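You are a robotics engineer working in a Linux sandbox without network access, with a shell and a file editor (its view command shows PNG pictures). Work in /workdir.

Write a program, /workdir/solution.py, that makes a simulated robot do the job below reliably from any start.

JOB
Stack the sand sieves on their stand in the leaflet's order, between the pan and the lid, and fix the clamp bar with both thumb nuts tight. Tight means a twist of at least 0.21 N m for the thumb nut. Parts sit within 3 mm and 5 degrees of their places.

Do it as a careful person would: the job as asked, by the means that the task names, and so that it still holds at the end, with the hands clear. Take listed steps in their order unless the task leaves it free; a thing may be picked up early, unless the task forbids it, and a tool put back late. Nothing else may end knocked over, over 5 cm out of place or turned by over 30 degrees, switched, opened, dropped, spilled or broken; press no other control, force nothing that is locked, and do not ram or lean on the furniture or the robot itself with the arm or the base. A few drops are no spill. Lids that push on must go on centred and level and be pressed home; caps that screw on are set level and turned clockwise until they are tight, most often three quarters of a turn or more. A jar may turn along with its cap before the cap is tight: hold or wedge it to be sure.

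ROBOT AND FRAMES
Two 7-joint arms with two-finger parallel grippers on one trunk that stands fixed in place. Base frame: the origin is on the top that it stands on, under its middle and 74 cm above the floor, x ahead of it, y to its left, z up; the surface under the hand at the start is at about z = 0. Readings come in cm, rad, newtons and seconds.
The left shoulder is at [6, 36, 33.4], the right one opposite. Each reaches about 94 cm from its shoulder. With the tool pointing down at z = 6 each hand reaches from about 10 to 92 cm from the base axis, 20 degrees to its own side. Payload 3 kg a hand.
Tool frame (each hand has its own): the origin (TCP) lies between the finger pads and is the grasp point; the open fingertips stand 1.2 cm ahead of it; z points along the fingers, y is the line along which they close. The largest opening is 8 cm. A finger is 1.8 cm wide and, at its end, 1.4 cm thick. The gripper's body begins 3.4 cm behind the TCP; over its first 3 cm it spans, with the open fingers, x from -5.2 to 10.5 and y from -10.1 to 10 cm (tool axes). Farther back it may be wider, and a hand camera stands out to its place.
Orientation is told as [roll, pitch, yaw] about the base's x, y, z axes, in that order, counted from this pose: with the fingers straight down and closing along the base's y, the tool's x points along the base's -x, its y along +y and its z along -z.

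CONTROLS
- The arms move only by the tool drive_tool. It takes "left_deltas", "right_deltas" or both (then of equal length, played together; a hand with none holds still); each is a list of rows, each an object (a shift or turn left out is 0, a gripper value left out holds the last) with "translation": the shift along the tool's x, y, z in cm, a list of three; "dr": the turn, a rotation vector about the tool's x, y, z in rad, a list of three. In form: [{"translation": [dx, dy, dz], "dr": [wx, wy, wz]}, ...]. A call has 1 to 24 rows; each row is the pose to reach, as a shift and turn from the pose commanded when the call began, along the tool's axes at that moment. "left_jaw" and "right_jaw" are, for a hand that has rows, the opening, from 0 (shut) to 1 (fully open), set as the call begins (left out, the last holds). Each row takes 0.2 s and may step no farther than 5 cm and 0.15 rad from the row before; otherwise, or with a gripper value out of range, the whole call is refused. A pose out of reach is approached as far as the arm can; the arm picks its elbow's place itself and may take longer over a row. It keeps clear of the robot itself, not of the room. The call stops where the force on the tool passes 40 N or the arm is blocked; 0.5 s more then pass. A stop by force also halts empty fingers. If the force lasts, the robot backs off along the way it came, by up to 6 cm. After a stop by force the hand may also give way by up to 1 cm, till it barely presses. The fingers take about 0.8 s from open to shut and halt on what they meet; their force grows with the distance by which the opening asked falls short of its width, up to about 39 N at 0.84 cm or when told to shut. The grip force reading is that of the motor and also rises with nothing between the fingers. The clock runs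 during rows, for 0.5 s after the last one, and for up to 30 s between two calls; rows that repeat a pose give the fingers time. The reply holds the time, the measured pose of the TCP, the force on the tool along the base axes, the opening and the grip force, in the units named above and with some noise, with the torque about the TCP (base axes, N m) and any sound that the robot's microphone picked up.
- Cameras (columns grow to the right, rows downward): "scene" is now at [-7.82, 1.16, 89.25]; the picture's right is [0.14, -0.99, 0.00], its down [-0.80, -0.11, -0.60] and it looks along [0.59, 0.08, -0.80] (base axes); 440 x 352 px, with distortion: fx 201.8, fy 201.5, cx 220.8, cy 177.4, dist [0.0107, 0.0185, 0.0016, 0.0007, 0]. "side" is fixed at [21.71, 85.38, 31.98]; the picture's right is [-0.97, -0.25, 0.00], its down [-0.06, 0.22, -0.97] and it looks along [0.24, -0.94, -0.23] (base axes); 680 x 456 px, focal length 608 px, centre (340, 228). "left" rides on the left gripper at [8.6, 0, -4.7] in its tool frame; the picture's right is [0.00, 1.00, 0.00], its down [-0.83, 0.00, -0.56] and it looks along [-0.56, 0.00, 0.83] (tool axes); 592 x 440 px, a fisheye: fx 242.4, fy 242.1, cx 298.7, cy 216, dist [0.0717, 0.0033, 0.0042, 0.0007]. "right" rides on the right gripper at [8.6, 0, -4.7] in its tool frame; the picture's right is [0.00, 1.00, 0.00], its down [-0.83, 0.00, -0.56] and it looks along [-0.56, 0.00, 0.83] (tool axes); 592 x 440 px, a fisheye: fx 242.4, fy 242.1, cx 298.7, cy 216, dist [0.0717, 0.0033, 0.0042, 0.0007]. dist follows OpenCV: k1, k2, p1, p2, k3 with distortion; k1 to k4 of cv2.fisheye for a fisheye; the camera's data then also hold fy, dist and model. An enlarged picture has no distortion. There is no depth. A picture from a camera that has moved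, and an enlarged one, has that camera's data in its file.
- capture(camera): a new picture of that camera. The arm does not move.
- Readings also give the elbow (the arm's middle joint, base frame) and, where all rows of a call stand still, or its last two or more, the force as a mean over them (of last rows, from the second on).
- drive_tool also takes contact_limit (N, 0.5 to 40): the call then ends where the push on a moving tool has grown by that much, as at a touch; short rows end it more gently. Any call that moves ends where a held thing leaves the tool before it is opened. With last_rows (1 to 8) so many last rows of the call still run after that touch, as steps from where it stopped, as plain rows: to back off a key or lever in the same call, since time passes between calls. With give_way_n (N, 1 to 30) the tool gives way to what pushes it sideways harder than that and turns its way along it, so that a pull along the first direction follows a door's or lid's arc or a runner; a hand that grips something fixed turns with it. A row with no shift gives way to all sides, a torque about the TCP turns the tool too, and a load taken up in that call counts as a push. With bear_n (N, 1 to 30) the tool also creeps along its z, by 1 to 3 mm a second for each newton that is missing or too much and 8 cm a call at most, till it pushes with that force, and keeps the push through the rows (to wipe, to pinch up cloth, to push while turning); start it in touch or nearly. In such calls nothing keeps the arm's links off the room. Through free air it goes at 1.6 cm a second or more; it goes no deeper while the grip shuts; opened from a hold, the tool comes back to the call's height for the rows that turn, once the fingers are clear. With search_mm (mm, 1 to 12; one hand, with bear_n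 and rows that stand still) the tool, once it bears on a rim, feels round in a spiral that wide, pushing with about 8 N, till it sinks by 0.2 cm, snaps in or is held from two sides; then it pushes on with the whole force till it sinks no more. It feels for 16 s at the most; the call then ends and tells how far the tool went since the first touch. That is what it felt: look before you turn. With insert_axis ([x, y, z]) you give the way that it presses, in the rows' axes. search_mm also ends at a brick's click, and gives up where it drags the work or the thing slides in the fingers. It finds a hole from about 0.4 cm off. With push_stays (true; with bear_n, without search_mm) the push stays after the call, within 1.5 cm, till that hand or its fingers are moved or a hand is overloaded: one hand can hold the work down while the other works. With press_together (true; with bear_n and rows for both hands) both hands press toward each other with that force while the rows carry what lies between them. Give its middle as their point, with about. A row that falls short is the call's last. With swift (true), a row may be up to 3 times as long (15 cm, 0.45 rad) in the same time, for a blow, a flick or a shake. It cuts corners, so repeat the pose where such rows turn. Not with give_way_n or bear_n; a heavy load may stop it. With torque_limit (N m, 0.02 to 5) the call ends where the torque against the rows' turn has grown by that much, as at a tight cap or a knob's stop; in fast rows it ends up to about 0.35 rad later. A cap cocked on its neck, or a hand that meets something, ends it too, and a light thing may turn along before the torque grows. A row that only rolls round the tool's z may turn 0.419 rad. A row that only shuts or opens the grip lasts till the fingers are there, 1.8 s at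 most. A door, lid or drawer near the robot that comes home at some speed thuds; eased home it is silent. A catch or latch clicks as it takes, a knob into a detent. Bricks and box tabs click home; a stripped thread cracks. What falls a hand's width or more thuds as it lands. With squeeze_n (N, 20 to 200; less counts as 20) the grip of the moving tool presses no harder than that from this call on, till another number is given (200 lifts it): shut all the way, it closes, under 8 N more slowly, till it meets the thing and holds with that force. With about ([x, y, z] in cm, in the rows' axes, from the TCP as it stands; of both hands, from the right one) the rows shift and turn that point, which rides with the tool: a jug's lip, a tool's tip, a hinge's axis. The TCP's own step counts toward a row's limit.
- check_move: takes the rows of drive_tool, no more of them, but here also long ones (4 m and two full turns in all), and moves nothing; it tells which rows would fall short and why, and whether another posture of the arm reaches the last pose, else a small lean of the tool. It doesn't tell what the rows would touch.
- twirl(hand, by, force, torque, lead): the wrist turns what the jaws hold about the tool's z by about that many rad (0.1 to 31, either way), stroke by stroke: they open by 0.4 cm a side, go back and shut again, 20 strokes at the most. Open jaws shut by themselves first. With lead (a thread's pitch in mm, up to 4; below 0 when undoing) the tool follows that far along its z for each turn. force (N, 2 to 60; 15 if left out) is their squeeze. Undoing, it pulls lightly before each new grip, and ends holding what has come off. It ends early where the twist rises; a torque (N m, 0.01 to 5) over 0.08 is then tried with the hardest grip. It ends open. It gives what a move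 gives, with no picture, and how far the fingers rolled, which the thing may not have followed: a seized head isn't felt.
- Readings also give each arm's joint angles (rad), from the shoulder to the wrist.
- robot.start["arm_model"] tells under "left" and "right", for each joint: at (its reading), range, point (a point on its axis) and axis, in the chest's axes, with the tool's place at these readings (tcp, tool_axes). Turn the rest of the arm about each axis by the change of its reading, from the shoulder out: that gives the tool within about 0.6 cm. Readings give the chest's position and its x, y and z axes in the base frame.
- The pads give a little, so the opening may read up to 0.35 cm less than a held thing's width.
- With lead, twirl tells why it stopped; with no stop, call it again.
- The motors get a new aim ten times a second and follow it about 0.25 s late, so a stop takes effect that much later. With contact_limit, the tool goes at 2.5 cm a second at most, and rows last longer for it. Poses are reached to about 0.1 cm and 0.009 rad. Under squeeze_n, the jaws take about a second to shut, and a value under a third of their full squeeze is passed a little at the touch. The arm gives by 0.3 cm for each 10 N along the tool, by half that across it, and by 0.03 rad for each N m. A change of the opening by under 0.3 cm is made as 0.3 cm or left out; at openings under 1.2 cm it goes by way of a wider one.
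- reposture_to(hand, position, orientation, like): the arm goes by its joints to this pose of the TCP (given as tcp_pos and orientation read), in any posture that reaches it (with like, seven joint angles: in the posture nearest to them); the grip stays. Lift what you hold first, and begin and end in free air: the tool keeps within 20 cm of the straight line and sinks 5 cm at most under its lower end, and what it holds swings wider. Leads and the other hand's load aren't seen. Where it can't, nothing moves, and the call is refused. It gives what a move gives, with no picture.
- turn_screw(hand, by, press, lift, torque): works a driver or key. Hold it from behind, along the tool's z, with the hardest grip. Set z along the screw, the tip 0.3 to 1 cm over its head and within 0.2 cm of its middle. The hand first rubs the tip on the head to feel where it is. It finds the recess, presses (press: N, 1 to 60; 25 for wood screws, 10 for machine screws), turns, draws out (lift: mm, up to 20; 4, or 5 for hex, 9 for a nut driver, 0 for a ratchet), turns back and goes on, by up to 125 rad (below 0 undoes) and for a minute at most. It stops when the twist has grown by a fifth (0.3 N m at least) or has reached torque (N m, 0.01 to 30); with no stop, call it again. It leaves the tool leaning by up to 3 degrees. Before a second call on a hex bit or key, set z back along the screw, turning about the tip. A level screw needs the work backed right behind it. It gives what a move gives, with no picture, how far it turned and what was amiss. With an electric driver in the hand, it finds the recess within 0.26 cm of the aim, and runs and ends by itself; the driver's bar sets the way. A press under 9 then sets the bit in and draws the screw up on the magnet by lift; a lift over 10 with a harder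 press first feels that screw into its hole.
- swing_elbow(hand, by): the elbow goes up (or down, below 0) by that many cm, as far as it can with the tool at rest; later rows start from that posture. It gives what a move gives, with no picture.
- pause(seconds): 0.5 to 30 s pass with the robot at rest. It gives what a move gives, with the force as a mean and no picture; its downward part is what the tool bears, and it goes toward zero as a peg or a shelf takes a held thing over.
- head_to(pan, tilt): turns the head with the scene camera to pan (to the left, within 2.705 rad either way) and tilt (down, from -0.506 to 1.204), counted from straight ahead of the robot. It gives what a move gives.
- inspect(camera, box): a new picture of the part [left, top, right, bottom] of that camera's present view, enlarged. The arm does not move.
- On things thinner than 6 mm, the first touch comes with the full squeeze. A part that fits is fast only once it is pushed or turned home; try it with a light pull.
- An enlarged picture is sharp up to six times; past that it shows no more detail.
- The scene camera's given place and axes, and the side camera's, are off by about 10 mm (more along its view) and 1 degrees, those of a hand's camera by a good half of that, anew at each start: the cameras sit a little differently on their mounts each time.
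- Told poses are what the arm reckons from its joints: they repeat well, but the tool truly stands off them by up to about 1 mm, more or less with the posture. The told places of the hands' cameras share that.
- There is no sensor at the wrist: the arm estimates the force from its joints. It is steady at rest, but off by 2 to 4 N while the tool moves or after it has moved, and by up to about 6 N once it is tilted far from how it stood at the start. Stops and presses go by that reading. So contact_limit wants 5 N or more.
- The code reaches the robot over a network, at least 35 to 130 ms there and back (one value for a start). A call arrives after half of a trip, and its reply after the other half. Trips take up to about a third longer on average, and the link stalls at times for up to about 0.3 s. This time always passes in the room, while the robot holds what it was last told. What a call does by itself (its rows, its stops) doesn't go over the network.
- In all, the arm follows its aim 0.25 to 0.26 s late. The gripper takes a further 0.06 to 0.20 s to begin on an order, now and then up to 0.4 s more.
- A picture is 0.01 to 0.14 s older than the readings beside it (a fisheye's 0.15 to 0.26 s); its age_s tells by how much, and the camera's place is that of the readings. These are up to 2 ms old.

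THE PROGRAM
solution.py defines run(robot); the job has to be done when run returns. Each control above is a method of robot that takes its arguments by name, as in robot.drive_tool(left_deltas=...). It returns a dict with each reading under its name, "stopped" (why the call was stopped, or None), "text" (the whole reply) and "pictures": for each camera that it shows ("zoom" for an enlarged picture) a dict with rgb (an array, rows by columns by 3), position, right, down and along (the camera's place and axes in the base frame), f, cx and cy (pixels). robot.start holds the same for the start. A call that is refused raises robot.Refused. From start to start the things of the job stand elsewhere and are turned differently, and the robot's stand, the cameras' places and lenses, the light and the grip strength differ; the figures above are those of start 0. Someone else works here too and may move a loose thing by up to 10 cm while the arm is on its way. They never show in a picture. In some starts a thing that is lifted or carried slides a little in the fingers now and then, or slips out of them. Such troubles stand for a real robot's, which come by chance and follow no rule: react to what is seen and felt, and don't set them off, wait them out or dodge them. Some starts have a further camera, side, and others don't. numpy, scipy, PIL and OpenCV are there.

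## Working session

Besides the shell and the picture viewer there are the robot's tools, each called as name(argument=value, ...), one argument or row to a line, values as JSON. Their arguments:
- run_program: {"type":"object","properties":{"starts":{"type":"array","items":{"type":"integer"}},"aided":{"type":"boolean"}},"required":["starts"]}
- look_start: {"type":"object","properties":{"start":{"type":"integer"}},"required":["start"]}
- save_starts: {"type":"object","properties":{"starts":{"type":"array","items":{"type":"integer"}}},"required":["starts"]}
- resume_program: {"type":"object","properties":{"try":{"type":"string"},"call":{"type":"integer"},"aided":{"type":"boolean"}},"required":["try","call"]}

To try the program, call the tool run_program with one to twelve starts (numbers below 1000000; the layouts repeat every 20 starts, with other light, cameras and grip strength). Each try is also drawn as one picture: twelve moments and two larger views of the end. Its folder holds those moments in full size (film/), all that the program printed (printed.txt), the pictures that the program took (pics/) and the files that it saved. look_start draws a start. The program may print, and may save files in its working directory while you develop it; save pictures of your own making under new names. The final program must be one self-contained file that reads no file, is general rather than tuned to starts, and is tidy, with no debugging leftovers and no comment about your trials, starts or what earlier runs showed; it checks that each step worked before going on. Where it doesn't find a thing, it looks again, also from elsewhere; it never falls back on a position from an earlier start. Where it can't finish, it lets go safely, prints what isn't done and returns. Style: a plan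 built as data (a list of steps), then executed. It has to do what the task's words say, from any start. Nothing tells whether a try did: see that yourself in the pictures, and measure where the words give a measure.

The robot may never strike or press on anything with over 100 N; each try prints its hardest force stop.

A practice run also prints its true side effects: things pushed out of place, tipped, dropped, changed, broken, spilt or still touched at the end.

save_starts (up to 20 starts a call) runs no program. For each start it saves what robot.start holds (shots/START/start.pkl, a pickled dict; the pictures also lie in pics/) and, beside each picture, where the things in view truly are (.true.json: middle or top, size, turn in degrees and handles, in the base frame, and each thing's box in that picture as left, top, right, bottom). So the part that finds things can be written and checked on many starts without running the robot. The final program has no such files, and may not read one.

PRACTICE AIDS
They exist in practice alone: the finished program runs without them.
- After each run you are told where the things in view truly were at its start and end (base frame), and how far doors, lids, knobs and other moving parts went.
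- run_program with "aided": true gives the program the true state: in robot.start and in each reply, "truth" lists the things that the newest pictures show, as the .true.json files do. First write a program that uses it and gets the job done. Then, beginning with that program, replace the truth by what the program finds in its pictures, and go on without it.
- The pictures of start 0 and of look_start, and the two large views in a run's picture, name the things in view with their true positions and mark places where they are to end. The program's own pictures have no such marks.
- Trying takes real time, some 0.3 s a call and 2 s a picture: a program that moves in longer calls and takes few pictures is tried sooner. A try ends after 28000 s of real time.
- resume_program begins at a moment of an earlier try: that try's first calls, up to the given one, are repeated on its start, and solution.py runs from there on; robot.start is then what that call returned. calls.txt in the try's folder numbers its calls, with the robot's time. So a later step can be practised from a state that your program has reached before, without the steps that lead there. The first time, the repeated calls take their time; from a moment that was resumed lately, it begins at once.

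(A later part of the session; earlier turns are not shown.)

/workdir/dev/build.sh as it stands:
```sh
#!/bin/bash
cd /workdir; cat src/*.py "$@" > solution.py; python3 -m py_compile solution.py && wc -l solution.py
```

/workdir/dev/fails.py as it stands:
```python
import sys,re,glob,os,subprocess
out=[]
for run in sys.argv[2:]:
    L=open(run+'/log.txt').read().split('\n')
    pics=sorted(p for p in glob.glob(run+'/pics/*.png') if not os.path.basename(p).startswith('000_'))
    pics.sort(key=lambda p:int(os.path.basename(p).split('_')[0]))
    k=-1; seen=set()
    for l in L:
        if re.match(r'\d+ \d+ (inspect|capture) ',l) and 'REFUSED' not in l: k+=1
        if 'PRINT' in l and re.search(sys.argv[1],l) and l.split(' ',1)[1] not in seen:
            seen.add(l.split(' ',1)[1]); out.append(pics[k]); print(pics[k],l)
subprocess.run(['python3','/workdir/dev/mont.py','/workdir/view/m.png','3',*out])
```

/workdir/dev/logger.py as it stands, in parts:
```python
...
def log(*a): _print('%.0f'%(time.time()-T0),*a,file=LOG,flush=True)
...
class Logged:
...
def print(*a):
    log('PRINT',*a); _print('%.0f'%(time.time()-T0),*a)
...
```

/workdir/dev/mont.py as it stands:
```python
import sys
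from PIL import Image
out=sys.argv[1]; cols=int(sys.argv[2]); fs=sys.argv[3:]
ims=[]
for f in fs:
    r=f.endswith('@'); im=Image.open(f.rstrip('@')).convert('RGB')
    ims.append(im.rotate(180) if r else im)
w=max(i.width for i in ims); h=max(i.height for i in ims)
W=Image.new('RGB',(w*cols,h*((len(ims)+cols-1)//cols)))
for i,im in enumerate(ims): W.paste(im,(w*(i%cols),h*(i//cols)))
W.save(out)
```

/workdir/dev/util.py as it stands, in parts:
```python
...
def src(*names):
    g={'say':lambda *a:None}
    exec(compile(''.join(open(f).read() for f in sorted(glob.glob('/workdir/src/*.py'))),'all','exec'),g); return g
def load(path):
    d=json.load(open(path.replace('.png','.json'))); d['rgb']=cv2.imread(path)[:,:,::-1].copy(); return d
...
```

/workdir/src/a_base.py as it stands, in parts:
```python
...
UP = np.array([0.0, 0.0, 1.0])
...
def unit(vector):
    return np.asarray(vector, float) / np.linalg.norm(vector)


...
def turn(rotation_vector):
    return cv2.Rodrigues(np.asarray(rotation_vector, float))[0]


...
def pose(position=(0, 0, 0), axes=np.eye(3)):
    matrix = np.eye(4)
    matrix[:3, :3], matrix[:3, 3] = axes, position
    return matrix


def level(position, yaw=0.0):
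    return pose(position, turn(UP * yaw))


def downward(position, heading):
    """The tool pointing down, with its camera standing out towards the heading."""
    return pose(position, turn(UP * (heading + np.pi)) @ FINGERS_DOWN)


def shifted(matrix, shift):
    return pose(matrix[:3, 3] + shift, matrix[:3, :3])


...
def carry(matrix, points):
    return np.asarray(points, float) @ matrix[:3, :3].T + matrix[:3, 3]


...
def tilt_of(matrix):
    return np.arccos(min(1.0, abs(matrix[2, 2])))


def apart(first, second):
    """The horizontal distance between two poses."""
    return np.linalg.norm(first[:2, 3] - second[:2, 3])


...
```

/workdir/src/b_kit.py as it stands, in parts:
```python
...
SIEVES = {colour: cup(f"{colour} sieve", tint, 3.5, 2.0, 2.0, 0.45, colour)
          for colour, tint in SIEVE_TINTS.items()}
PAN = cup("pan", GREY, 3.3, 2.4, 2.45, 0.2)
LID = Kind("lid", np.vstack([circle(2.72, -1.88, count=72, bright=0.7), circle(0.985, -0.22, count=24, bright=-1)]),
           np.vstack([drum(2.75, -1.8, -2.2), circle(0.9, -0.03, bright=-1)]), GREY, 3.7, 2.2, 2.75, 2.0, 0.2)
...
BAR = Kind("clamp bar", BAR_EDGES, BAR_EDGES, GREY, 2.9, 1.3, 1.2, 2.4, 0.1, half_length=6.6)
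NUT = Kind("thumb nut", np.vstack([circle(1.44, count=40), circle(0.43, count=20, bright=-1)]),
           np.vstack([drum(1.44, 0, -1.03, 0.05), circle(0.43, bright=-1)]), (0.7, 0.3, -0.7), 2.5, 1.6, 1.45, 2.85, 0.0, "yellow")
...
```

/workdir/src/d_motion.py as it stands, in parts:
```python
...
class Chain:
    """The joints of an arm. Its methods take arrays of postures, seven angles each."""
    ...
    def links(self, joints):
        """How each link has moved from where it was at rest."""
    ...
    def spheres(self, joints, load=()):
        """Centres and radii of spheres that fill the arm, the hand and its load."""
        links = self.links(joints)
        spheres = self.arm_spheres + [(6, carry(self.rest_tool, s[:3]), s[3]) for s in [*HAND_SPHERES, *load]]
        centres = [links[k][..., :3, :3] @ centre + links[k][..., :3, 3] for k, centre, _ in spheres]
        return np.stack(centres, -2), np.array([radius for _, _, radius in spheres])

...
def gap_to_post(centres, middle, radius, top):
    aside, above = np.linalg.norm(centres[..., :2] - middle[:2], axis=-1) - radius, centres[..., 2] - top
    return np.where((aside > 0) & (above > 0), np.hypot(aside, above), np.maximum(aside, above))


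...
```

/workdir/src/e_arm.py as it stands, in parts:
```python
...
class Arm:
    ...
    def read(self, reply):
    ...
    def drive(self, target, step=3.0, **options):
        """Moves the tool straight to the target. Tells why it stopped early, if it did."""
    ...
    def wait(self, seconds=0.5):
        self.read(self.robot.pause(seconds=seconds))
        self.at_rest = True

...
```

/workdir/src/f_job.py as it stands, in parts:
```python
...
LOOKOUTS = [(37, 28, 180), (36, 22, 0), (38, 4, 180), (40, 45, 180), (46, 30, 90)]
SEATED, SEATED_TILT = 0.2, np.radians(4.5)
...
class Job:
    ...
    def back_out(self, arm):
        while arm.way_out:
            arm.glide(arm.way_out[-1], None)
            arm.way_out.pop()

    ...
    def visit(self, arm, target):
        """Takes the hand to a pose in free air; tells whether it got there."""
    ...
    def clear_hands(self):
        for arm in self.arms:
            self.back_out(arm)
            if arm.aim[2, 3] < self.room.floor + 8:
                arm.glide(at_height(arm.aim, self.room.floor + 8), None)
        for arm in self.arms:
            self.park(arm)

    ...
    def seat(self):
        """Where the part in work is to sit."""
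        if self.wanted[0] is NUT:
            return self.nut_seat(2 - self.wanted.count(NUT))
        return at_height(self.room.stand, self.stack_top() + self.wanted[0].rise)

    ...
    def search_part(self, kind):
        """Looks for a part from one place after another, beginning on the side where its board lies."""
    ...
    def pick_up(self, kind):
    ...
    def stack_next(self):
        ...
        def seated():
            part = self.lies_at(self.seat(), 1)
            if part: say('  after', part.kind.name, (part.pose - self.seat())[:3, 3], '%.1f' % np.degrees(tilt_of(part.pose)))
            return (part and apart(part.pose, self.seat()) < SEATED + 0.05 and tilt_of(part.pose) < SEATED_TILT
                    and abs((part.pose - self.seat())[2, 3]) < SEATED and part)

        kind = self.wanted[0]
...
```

```bash
cd /workdir/dev && cat > t_body2.py <<'E'
from util import *
import re
g=src(); globals().update(g)
st=pickle.load(open('/workdir/shots/1/start.pkl','rb'))
chest=pose(st['chest position'],np.array(st['chest axes']).T)
ch={s:Chain(st['arm_model'][s],chest) for s in('left','right')}
print(ch['left'].low,ch['left'].high); print(ch['right'].low,ch['right'].high)
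for s in ch: print(ch[s].axes.round(2).tolist(), ch[s].points.round(1).tolist())
rows=[]
for f in sorted(glob.glob('/workdir/runs/*/log.txt')):
    prev={}
    for l in open(f):
        m=re.search(r" q\[([^\]]*)\]",l)
        if not m: continue
        side='left' if 'left' in l.split('->')[0] else 'right'
        q=np.array(m.group(1).split(),float)
        bad='near the robot' in l or ('032_start15' in f and ' 96 drive' in l)
        if q[3]>2.5: rows.append((side,q,bad,f[14:-8]))
        if side in prev and 'reposture' in l and not bad:
            for k in np.linspace(0,1,6)[1:-1]:
                p=prev[side]*(1-k)+q*k
                if p[3]>2.5: rows.append((side,p,False,f[14:-8]+'~'))
        prev[side]=q
print(len(rows),sum(r[2] for r in rows))
def seg(a,b,n=9): return np.linspace(a,b,n)
res={}
for side in ch:
    c=ch[side]; Q=np.array([r[1] for r in rows if r[0]==side]); R=[r for r in rows if r[0]==side]; L=c.links(Q)
    f=unit(c.axes[4]*(c.axes[4]@(c.elbow-c.wrist))); u=unit(c.points[2]-c.shoulder)
    def W(k,P): return np.einsum('nij,pj->npi',L[k][:,:3,:3],P)+L[k][:,None,:3,3]
    A={'side+':W(4,seg(c.wrist+8*c.axes[5],c.wrist+8*c.axes[5]+20*f)),'side-':W(4,seg(c.wrist-8*c.axes[5],c.wrist-8*c.axes[5]+20*f)),'wrist':W(4,seg(c.wrist,c.wrist+1*f,2)),
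       'l7':W(6,seg(carry(c.rest_tool,[0,0,-27]),carry(c.rest_tool,[0,0,-12]))),'hand':W(6,seg(carry(c.rest_tool,[0,-8,-7]),carry(c.rest_tool,[0,8,-7]))),'cam':W(6,seg(carry(c.rest_tool,[8.6,0,-5]),carry(c.rest_tool,[5,0,-7]),3))}
    B={'sh+':W(0,seg(c.shoulder,c.shoulder+7.5*c.axes[1])),'sh-':W(0,seg(c.shoulder,c.shoulder-7.5*c.axes[1])),'upper':W(1,seg(c.shoulder,c.shoulder+20*u)),
       'up+':W(1,seg(c.shoulder+7.5*c.axes[1],c.shoulder+14*u)),'up-':W(1,seg(c.shoulder-7.5*c.axes[1],c.shoulder+14*u)),
       'lo+':W(0,seg(c.shoulder+7.5*c.axes[1],c.shoulder-14*UP)),'lo-':W(0,seg(c.shoulder-7.5*c.axes[1],c.shoulder-14*UP)),'col':W(0,seg(c.shoulder,c.shoulder-33*UP,20))}
    for a in A:
        for b in B:
            d=np.linalg.norm(A[a][:,:,None]-B[b][:,None],axis=-1).min((1,2))
            res.setdefault((a,b),[]).extend(zip(d,R))
for k,v in res.items():
    bad=np.array([d for d,r in v if r[2]]); good=np.sort([d for d,r in v if not r[2]])
    ranks=[int((good<b).sum()) for b in bad]
    if min(ranks)<40: print(k,bad.round(1),ranks,good[:3])
print([(r[3],r[1]) for r in rows if r[2]])
E
python3 t_body2.py
```

```text
[-2.86 -1.73 -2.86  0.1  -2.86 -0.58 -3.65] [2.86 1.73 2.86 3.04 2.86 3.12 2.08]
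[-2.86 -1.73 -2.86  0.1  -2.86 -0.58 -3.65] [2.86 1.73 2.86 3.04 2.86 3.12 2.08]
[[0.0, 0.0, -1.0], [0.37, 0.93, 0.0], [-0.03, 0.01, -1.0], [0.47, 0.89, -0.0], [-0.81, 0.43, 0.41], [0.47, 0.88, 0.0], [0.0, -0.0, 1.0]] [[6.0, 36.0, 33.4], [6.0, 36.0, 33.4], [7.0, 35.6, 65.0], [14.3, 31.8, 64.7], [48.3, 13.8, 56.4], [48.3, 13.8, 56.4], [56.1, 9.7, 45.7]]
[[0.0, 0.0, 1.0], [0.02, 1.0, 0.0], [-0.17, 0.0, 0.99], [-0.05, 1.0, -0.01], [0.8, 0.04, -0.59], [-0.05, 1.0, -0.0], [0.0, -0.0, -1.0]] [[6.0, -36.0, 33.4], [6.0, -36.0, 33.4], [0.6, -35.9, 64.5], [8.7, -35.5, 65.9], [44.5, -33.7, 49.8], [44.5, -33.7, 49.8], [53.3, -33.3, 39.1]]
9426 8
('side+', 'sh+') [20.2 18.2 20.3 20.1 19.7 20.  11.6 27.7] [834, 329, 850, 803, 714, 797, 2, 4426] [11.36 11.38 11.99]
('side+', 'up+') [16.8 15.7 16.9 16.8 16.6 16.7 11.6 21.9] [865, 561, 883, 861, 786, 833, 5, 2507] [11.24 11.36 11.38]
('side+', 'lo+') [23.7 20.8 23.7 23.4 23.  23.4 11.6 31.4] [1227, 328, 1232, 1069, 917, 1070, 2, 6683] [11.36 11.38 11.99]
('l7', 'upper') [20.9 18.4 20.8 20.5 20.2 20.6 27.8 27.1] [193, 30, 182, 153, 140, 159, 2179, 1978] [16.53 16.58 16.58]
('l7', 'col') [21.2 18.5 21.1 20.7 20.5 20.8 28.1 28.2] [204, 30, 197, 169, 151, 173, 2056, 2099] [16.5  16.54 16.56]
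[('031_start1', array([ 0.31,  0.21, -1.08,  2.85, -2.33, -0.27, -0.16])), ('031_start1', array([ 0.11,  0.15, -0.92,  2.93, -2.35, -0.17, -0.19])), ('031_start1', array([ 0.29,  0.21, -1.06,  2.85, -2.34, -0.26, -0.15])), ('031_start1', array([ 0.25,  0.2 , -1.03,  2.86, -2.35, -0.24, -0.15])), ('031_start1', array([ 0.27,  0.2 , -1.05,  2.87, -2.34, -0.24, -0.17])), ('032_start1', array([ 0.3 ,  0.21, -1.07,  2.86, -2.34, -0.26, -0.15])), ('032_start13', array([-0.84, -0.48,  1.16,  2.83, -1.49, -0.05,  0.12])), ('032_start15', array([ 0.9 ,  0.38, -0.53,  2.58, -2.45, -0.29, -0.27]))]
```

```bash
cd /workdir && grep -A32 "PRINT.*force on the tool" runs/032_start15/log.txt | cut -c1-250; python3 dev/fails.py 'force on the tool|not sit square' runs/032_start{15,1,11}
```

```text
215 PRINT Trouble in 'set the pan on the stand': the right hand stopped at [ 30.1 -21.6   4.5]: stopped in row 3 (right hand): the force on the tool changed by as much as was asked; the commanded pose now lies on the row's line, as far along as the t
218 97 pause {'seconds': 1.0} ->  []
220 98 pause {'seconds': 1.0} ->  []
221 99 drive_tool {'right_deltas': ([-0.01, 0.05, -6.0], [0.004, 0.002, 0.0], 3)} -> t125.9 p[30.04, -21.67, 10.47] o[-0.002, -0.002, 3.142] q[ 1.25  0.24 -0.84  2.58 -2.7  -0.44  0.02] F[1.3, -1.4, 0.8] T[0.23, -0.14, -0.09] w7.29 g0.0 []
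224 100 reposture_to {'hand': 'right', 'position': [38.14, -26.96, 14.36], 'orientation': [-0.45, 0.0, 1.74], 'like': [0.74, -0.19, -0.77, 2.86, -2.07, 0.05, 0.27]} -> t128.9 p[38.2, -27.07, 14.38] o[-0.449, 0.0, 1.742] q[ 0.74 -0.19 -0.77  2.86 -2.0
227 101 reposture_to {'hand': 'right', 'position': [36.46, -19.22, 18.47], 'orientation': [-0.02, -0.2, 0.16], 'like': [0.84, -0.42, -0.43, 2.96, -0.59, 0.44, 0.79]} -> t131.7 p[36.44, -19.17, 18.44] o[-0.024, -0.203, 0.162] q[ 0.86 -0.42 -0.46  2.96
228 102 reposture_to {'hand': 'right', 'position': [29.88, -2.29, 30.0], 'orientation': [-0.0, 0.0, -0.12], 'like': [0.81, -0.37, 0.14, 2.55, 0.06, 0.96, 1.03]} -> t133.7 p[29.81, -2.25, 30.03] o[0.002, -0.005, -0.124] q[ 0.79 -0.38  0.16  2.55  0.07
229 103 pause {'seconds': 0.5} ->  []
230 104 capture {'camera': 'right'} ->  
232 105 inspect {'camera': 'right', 'box': [232, 85, 361, 207]} ->  
233 106 inspect {'camera': 'right', 'box': [260, 121, 333, 192]} ->  
233 SAY   find pan 0.00
234 107 reposture_to {'hand': 'right', 'position': [37.0, -28.0, 28.0], 'orientation': [0.0, 0.0, 0.0], 'like': [0.16, -0.68, 0.1, 2.84, 0.08, 0.98, 0.19]} -> t137.7 p[37.02, -28.01, 28.01] o[0.005, 0.002, -0.004] q[ 0.15 -0.68  0.1   2.83  0.08  0.9
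236 108 pause {'seconds': 0.5} ->  []
237 109 capture {'camera': 'right'} ->  
238 110 inspect {'camera': 'right', 'box': [266, 29, 343, 106]} ->  
238 SAY   find pan 0.79
239 111 inspect {'camera': 'right', 'box': [416, 86, 476, 152]} ->  
240 SAY   find blue sieve 0.00
241 112 inspect {'camera': 'right', 'box': [430, 56, 490, 123]} ->  
241 SAY   find yellow sieve 0.00
242 113 inspect {'camera': 'right', 'box': [339, 22, 414, 98]} ->  
242 SAY   find yellow sieve 0.00
243 114 inspect {'camera': 'right', 'box': [192, 0, 269, 74]} ->  
244 SAY   find yellow sieve 0.00
245 115 inspect {'camera': 'right', 'box': [418, 94, 477, 158]} ->  
245 SAY   find yellow sieve 0.00
246 116 inspect {'camera': 'right', 'box': [208, 11, 286, 89]} ->  
246 SAY   find lid 0.65
251 117 inspect {'camera': 'right', 'box': [215, 151, 351, 204]} ->  
251 SAY   find clamp bar 0.99
253 118 inspect {'camera': 'right', 'box': [303, 111, 350, 158]} ->  
253 SAY   find thumb nut 0.88
runs/032_start15/pics/110_zoom.png 215 PRINT Trouble in 'set the pan on the stand': the right hand stopped at [ 30.1 -21.6   4.5]: stopped in row 3 (right hand): the force on the tool changed by as much as was asked; the commanded pose now lies on the row's line, as far along as the tool got
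runs/032_start1/pics/437_zoom.png 769 PRINT Trouble in 'put on the lid': the lid does not sit square on the stand
runs/032_start11/pics/478_zoom.png 794 PRINT Trouble in 'lay the clamp bar over the studs': the clamp bar does not sit square on the stand
```

View /workdir/view/m.png

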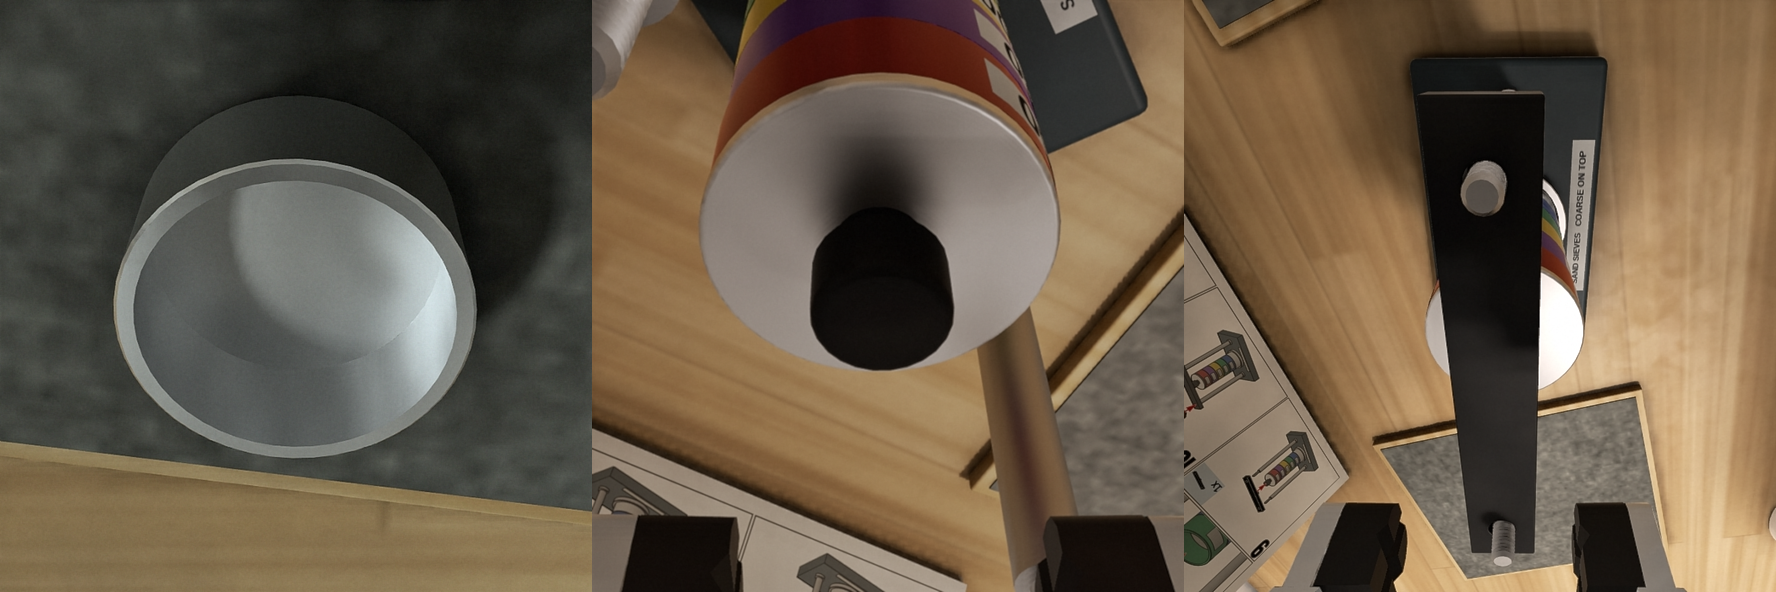

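```bash
cd /workdir && cat > dev/t_x.py <<'E'
from util import *
g=src(); globals().update(g)
st=pickle.load(open('/workdir/shots/15/start.pkl','rb'))
chest=pose(st['chest position'],np.array(st['chest axes']).T)
c=Chain(st['arm_model']['right'],chest)
q=np.array([0.9,0.38,-0.53,2.58,-2.45,-0.29,-0.27]); C,R=c.spheres(q)
stand=level((32.8,-2.6,0),np.radians(-97)); rod=carry(stand,[6,0,0]); print(rod)
for k,(p,r) in enumerate(zip(C,R)): print(k,p,r,'%.1f'%(gap_to_post(p,rod,0.7,19.2)-r))
E
cd dev; python3 t_x.py; cd ..; for s in 1 12; do grep -E "STEP|SAY   (stand|after|twirl|nut|search|touch)" runs/032_start$s/log.txt | cut -c1-110 | tail -n +6 | awk '{printf "%s | ", $0} END {print ""}' | sed 's/SAY   //g'; done
```

```text
[32.07 -8.56  0.  ]
0 [  9.66 -31.41  48.08] 7.5 35.1
1 [ 13.3  -26.82  62.76] 7.0 43.5
2 [ 22.8  -29.2   61.15] 6.0 41.3
3 [ 18.57 -19.26  59.09] 6.0 37.2
4 [ 27.93 -20.76  61.96] 7.0 37.5
5 [ 31.6  -21.79  49.48] 7.0 25.8
6 [ 35.16 -22.78  37.36] 7.0 15.8
7 [ 38.73 -23.78  25.24] 7.0 10.0
8 [ 40.71 -16.55  25.23] 5.0 7.6
9 [ 36.74 -31.02  25.25] 5.0 18.0
10 [ 30.23 -21.45  25.49] 5.5 8.3
11 [ 30.3  -14.29  10.97] 3.0 2.3
12 [ 30.3  -17.89  10.98] 3.0 5.8
13 [ 30.31 -21.49  10.99] 3.0 9.4
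14 [ 30.32 -25.09  11.  ] 3.0 12.9
15 [ 30.33 -28.69  11.01] 3.0 16.5
16 [ 38.92 -21.48   9.94] 2.2 11.7
17 [ 35.81 -21.48  10.52] 2.2 10.6
18 [ 27.11 -21.5   11.47] 2.0 11.2
19 [ 30.28 -21.47  16.99] 4.8 7.5
20 [ 30.34 -17.31   4.78] 1.5 6.7
21 [ 30.35 -25.71   4.8 ] 1.5 15.0
170 STEP 5 set the pan on the stand | 225 stand 0.94 [0.01 0.02] | 247 touch [-0.07 -0.07  0.5 ] [ 0.9 -2.   3.8] | 263 search [ 0.01 -0.01  0.04] [-1.9  1.3  1.8] | 269 after pan [ 0.04 -0.09  0.16] 0.5 | 269 STEP 6 stack the leaflet's sieve no. 1 | 314 stand 0.96 [-0.06  0.03] | 337 touch [ 0.05 -0.04  0.07] [-3.  -1.3  0.3] | 344 after blue sieve [ 0.08 -0.05  0.07] 0.1 | 344 STEP 7 stack the leaflet's sieve no. 2 | 399 stand 0.94 [ 0.   -0.01] | 426 touch [ 0.   -0.05  0.07] [-1.2 -1.2  1.7] | 434 after green sieve [ 0.03 -0.05  0.09] 0.2 | 434 STEP 8 stack the leaflet's sieve no. 3 | 483 stand 0.92 [0.01 0.01] | 503 touch [-0.01 -0.08  0.06] [ 0.1 -0.2  0.3] | 510 after yellow sieve [-0.03 -0.04  0.1 ] 0.1 | 510 STEP 9 stack the leaflet's sieve no. 4 | 594 stand 0.93 [ 0.03 -0.07] | 615 touch [0.13 0.03 0.01] [0.7 0.6 2.2] | 622 after purple sieve [-0.02 -0.01  0.15] 0.5 | 622 STEP 10 stack the leaflet's sieve no. 5 | 655 stand 0.93 [ 0.01 -0.01] | 669 touch [-0.03  0.04  0.03] [0.3 2.  2.6] | 675 after red sieve [-0.04  0.01  0.11] 0.1 | 675 STEP 11 put on the lid | 743 stand 0.93 [ 0.01 -0.07] | 763 touch [-0.04 -0.01 -0.05] [0.8 1.9 3.3] | 769 after lid [-0.21 -0.17  0.16] 0.5 | 787 after lid [-0.01 -0.14 -0.03] 0.9 | 787 after lid [-0.01 -0.14 -0.03] 0.9 | 787 STEP 12 lay the clamp bar over the studs | 877 touch [0.05 0.08 0.02] [-1.   0.9  2.1] | 885 after clamp bar [0.07 0.11 0.07] 0.8 | 885 STEP 13 screw on the first thumb nut | 944 touch [-0.01  0.09  0.37] [ 0.5 -0.3  2.1] | 960 search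 [-0.24 -0.1  -0.09] [-3.4  3.4  2.9] | 974 nut [-0.22 -0.05  0.76] [ 0.03 -0.01 -0.  ] 0.2 | 1077 twirl False 0.76 0.35 | 1080 nut [-0.26 -0.03  0.43] [-0.    0.    0.03] 0.1 | 1168 twirl False 0.43 0.35 | 1171 nut [-0.39 -0.    0.12] [-0.05  0.1   0.18] 0.0 | 1240 twirl True 0.12 0.35 | 1243 nut [-0.66  0.09  0.02] [-0.16 -0.04  0.15] 0.3 | 1245 STEP 14 see where the stand is now | 1255 STEP 15 screw on the second thumb nut | 1315 touch [ 0.01 -0.01 -0.03] [1.2 1.7 2.8] | 1327 nut [-0.    0.03  0.76] [-0.04 -0.02  0.03] 0.2 | 1420 twirl False 0.76 0.35 | 1423 nut [0.   0.05 0.4 ] [ 0.09  0.04 -0.11] 0.2 | 1513 twirl False 0.40 0.35 | 1516 nut [-0.01  0.04  0.07] [-0.03 -0.02  0.05] 0.2 | 1545 twirl True 0.07 0.35 | 1547 nut [-0.01  0.04  0.06] [ 0.08 -0.03  0.02] 0.3 | 1549 STEP 16 make sure that the first thumb nut is still tight | 1560 nut [-0.08  0.11  0.08] [0.14 0.04 4.35] 0.2 | 1565 nut [-0.06  0.07  0.02] [-0.03  0.04  0.04] 0.1 | 1617 twirl True 0.02 0.35 | 1620 nut [-0.13  0.11  0.06] [-0.02 -0.06  0.01] 0.4 | 1623 STEP 17 take the hands clear | 
149 STEP 5 set the pan on the stand | 208 stand 0.95 [ 0.01 -0.03] | 234 touch [ 0.06 -0.04  0.53] [ 0.2 -0.3  0.7] | 248 search [ 0.03 -0.    0.12] [-0.9 -0.2  0.1] | 254 after pan [-0.01 -0.13  0.14] 0.5 | 254 STEP 6 stack the leaflet's sieve no. 1 | 298 stand 0.95 [-0.    0.07] | 320 touch [-0.04 -0.01  0.12] [-0.9 -1.3  0.6] | 327 after blue sieve [-0.02 -0.06  0.1 ] 0.1 | 327 STEP 7 stack the leaflet's sieve no. 2 | 375 stand 0.95 [0.   0.01] | 402 touch [-0.    0.01  0.09] [-1.2 -1.6  0.5] | 409 after green sieve [-0.02 -0.03  0.11] 0.1 | 409 STEP 8 stack the leaflet's sieve no. 3 | 442 stand 0.93 [-0.01 -0.04] | 463 touch [-0.03 -0.01  0.06] [ 0.3 -1.3  1.3] | 469 after yellow sieve [-0.03 -0.03  0.11] 0.2 | 469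 STEP 9 stack the leaflet's sieve no. 4 | 513 stand 0.92 [ 0.01 -0.02] | 530 touch [-0.03 -0.05  0.1 ] [-0.1 -0.2  1.2] | 535 after purple sieve [-0.06 -0.07  0.11] 0.3 | 535 STEP 10 stack the leaflet's sieve no. 5 | 568 stand 0.92 [0.01 0.02] | 587 touch [ 0.08 -0.08  0.07] [-0.3 -1.   0.7] | 593 after red sieve [ 0.02 -0.14  0.12] 0.2 | 593 STEP 11 put on the lid | 630 stand 0.91 [-0.01 -0.03] | 649 touch [ 0.11  0.12 -0.1 ] [ 0.1 -1.8  0.5] | 654 after lid [ 0.07 -0.06 -0.08] 0.4 | 654 STEP 12 lay the clamp bar over the studs | 721 touch [-0.04 -0.    0.08] [-0.2 -0.3  0.2] | 728 after clamp bar [-0.05 -0.07  0.14] 1.3 | 728 STEP 13 screw on the first thumb nut | 813 touch [-0.07 -0.01 -0.01] [0.8 0.3 0.2] | 829 nut [-0.03  0.05  0.77] [-0.01  0.    0.04] 0.1 | 935 twirl False 0.77 0.35 | 937 nut [-0.02  0.04  0.46] [-0.06  0.   -0.1 ] 0.1 | 1035 twirl False 0.46 0.35 | 1037 nut [-0.03  0.01  0.14] [-0.02 -0.01 -0.06] 0.1 | 1132 twirl False 0.14 0.35 | 1135 nut [-0.12 -0.06  0.04] [ 0.01 -0.02  0.05] 0.1 | 1232 twirl False 0.04 0.28 | 1235 nut [-0.21 -0.1   0.07] [ 0.09 -0.01 -0.22] 0.1 | 1307 twirl True 0.07 0.24 | 1310 nut [-0.19 -0.13  0.06] [ 0.08 -0.01 -0.06] 0.1 | 1312 STEP 14 see where the stand is now | 1317 STEP 15 screw on the second thumb nut | 1365 touch [-0.04  0.02 -0.03] [-0.8 -2.5  0.6] | 1375 nut [-0.03  0.05  0.79] [ 0.04 -0.01  0.03] 0.1 | 1467 twirl False 0.79 0.35 | 1469 nut [-0.05  0.06  0.48] [-0.   -0.02 -0.04] 0.2 | 1572 twirl False 0.48 0.35 | 1575 nut [-0.08  0.06  0.17] [ 0.04  0.   -0.06] 0.1 | 1632 twirl True 0.17 0.35 | 1634 nut [-0.04  0.02  0.05] [ 0.07  0.01 -0.09] 0.2 | 1636 STEP 16 make sure that the first thumb nut is still tight | 1643 nut [-0.05  0.15  0.15] [0.18 0.01 4.27] 0.4 | 1647 nut [-0.04  0.14  0.09] [0.02 0.02 0.11] 0.2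 | 1718 twirl True 0.09 0.35 | 1720 nut [-0.11  0.05  0.06] [-0.08 -0.   -0.01] 0.1 | 1721 STEP 17 take the hands clear | 
```

```bash
cd /workdir && python3 - <<'E'
p='src/f_job.py'; s=open(p).read()
s=s.replace('''            return (part and apart(part.pose, self.seat()) < SEATED + 0.05 and tilt_of(part.pose) < SEATED_TILT
                    and abs((part.pose - self.seat())[2, 3]) < SEATED and part)
''','''            return part and np.abs((part.pose - self.seat())[:3, 3]).max() < 0.3 and tilt_of(part.pose) < SEATED_TILT and part
''')
open(p,'w').write(s)
E
python3 - <<'E'
import json
T=json.load(open('/workdir/shots/0/pics/000_scene.true.json'))
print({k:v for k,v in T.items() if k!='things'})
for t in T['things']: print(t)
E
cat > dev/x5.py <<'E'
import glob,gzip
def quick(robot):
    """a job with the calibration of an earlier run of this start"""
    for f in sorted(glob.glob('/workdir/runs/03[12]_*/snap_5.pkl.gz'))[::-1]:
        d=pickle.load(gzip.open(f))
        if np.allclose(d['start']['pictures']['scene' if 'scene' in d['start']['pictures'] else 'left']['position'],robot.start['pictures']['left']['position']): break
    else: raise SystemExit('no snapshot')
    j=Job(Logged(robot)); j.clear_hands(); K={k.name:k for k in j.wanted}
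    j.room.floor,j.room.stand,j.room.leaflet=d['room']; j.wanted=[K[n] for n in d['wanted']]; j.stud_sides=d['sides']
    for a,x in zip(j.arms,d['arms']): a.mount=x[0]
    return j
def things(j):
    t=j.robot.truth
    return t['things'] if isinstance(t,dict) else t
def run(robot):
    j=quick(robot); rng=np.random.default_rng(int(abs(robot.start['left_tcp_pos'][0]*100)))
    KINDS={'sieve pan':PAN,'sieve lid':LID,'clamp bar':BAR,'thumb nut':NUT,**{k.name:k for k in SIEVES.values()}}
    j.search_part(PAN); j.search_part(SIEVES['red'])
    shots=[]
    for kind in [PAN,SIEVES['blue'],LID,SIEVES['green'],NUT,SIEVES['yellow'],NUT,SIEVES['purple'],BAR,SIEVES['red']]:
        try:
            if not any(p.kind is kind for p in j.loose): continue
            arm=j.pick_up(kind)
            share=rng.uniform(0.1,0.75); a=arm.aim[:3,3]; b=j.room.stand[:3,3]+[6,0,0]
            p=a*(1-share)+b*share; p[2]=min(26,10+30*share)
            if np.linalg.norm((p-arm.chain.shoulder)[:2])<30: p[0]+=8
            if not j.visit(arm,downward(p,np.pi)): j.visit(arm,downward(p+[5,0,10],np.pi))
            arm.drive(arm.aim@pose(axes=turn([*rng.uniform(-0.3,0.3,2),0])))
            arm.drive(shifted(arm.aim,[*rng.uniform(-3,3,2),5]),step=2.5,**{arm.side+'_jaw':1.0}); arm.held=None
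            arm.wait(2.0); log('DROP',kind.name,p)
        except (Trouble,robot.Refused) as e:
            print(kind.name,e)
            for arm in j.arms: j.back_out(arm)
    for arm in j.arms:
        for x,y,h in LOOKOUTS:
            if j.visit(arm,downward((x,y*arm.sign,28),np.radians(h)*arm.sign)):
                arm.wait(); r=j.robot.capture(camera=arm.side); T=things(j)
                shots.append(dict(pic=r['pictures'][arm.side],mount=arm.mount,tool=arm.tool,truth=T,name=None))
                if (x,y,h) in LOOKOUTS[:3]:
                    for t in T:
                        if t['name'] in KINDS and np.linalg.norm(np.array(t['centre'][:2])-carry(arm.tool,[-3,0,0])[:2])<17:
                            box=t['box']; c=[(box[0]+box[2])/2,(box[1]+box[3])/2]; w=max(box[2]-box[0],box[3]-box[1])/2+16
                            r=j.robot.inspect(camera=arm.side,box=[int(max(c[0]-w,0)),int(max(c[1]-w,0)),int(min(c[0]+w,592)),int(min(c[1]+w,440))])
                            shots.append(dict(pic=r['pictures']['zoom'],mount=arm.mount,tool=arm.tool,truth=[t],name=t['name']))
    pickle.dump(dict(shots=shots,stand=j.room.stand,leaflet=j.room.leaflet),gzip.open('drops.pkl.gz','wb'))
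    j.clear_hands()
E
dev/build.sh dev/logger.py dev/x5.py
```

```text
{'time_s': 0.0}
{'name': 'sieve stand', 'centre': [34.8, 1.3, 9.6], 'size': [16.5, 10.0, 19.2], 'yaw': -100.0, 'tilt': 0, 'foot_top_z': [0.0, 19.2], 'box': [214, 194, 254, 234]}
{'name': 'sieve pan', 'centre': [27.3, -26.3, 2.1], 'size': [5.5, 5.5, 2.4], 'yaw': -69.0, 'tilt': 0, 'foot_top_z': [0.9, 3.3], 'box': [290, 235, 304, 250]}
{'name': 'blue sieve', 'centre': [45.4, 20.8, 2.2], 'size': [5.5, 5.5, 2.6], 'yaw': -17.0, 'tilt': 0, 'foot_top_z': [0.9, 3.6], 'box': [193, 188, 204, 199]}
{'name': 'green sieve', 'centre': [31.1, 34.3, 2.2], 'size': [5.5, 5.5, 2.6], 'yaw': -92.0, 'tilt': 0, 'foot_top_z': [0.9, 3.6], 'box': [157, 209, 170, 221]}
{'name': 'yellow sieve', 'centre': [43.5, 35.7, 2.2], 'size': [5.5, 5.5, 2.6], 'yaw': -150.0, 'tilt': 0, 'foot_top_z': [0.9, 3.6], 'box': [162, 188, 174, 199]}
{'name': 'purple sieve', 'centre': [30.5, 20.3, 2.2], 'size': [5.5, 5.5, 2.6], 'yaw': -92.0, 'tilt': 0, 'foot_top_z': [0.9, 3.6], 'box': [186, 214, 198, 227]}
{'name': 'red sieve', 'centre': [37.8, 27.0, 2.2], 'size': [5.5, 5.5, 2.6], 'yaw': -92.0, 'tilt': 0, 'foot_top_z': [0.9, 3.6], 'box': [176, 199, 188, 211]}
{'name': 'sieve lid', 'centre': [31.6, -37.5, 2.3], 'size': [5.5, 5.5, 2.8], 'yaw': -69.0, 'tilt': 0, 'foot_top_z': [0.9, 3.7], 'box': [315, 230, 329, 243]}
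{'name': 'clamp bar', 'centre': [42.6, -26.9, 2.3], 'size': [15.2, 2.4, 1.3], 'yaw': -69.0, 'tilt': 0, 'foot_top_z': [1.6, 2.9], 'box': [279, 205, 311, 217]}
{'name': 'thumb nut', 'centre': [34.7, -25.1, 1.7], 'size': [2.9, 2.9, 1.6], 'yaw': -69.0, 'tilt': 0, 'foot_top_z': [0.9, 2.5], 'box': [289, 222, 296, 229]}
{'name': 'thumb nut', 'centre': [39.0, -33.6, 1.7], 'size': [2.9, 2.9, 1.6], 'yaw': -152.0, 'tilt': 0, 'foot_top_z': [0.9, 2.5], 'box': [307, 217, 315, 223]}
{'name': 'sieve leaflet', 'centre': [62.6, -6.5, 13.3], 'size': [42.0, 19.3, 26.5], 'yaw': -90.0, 'tilt': 0, 'foot_top_z': [0.0, 26.5], 'box': [214, 128, 305, 194]}
{'name': 'clamp board', 'centre': [35.1, -29.8, 1.0], 'size': [24.0, 24.0, 1.9], 'yaw': -69.0, 'tilt': 0, 'foot_top_z': [0.0, 1.9], 'box': [268, 201, 341, 262]}
{'name': 'sieve board', 'centre': [37.8, 27.0, 0.5], 'size': [24.0, 24.0, 0.9], 'yaw': -92.0, 'tilt': 0, 'foot_top_z': [0.0, 0.9], 'box': [150, 184, 212, 235]}
1620 solution.py
```

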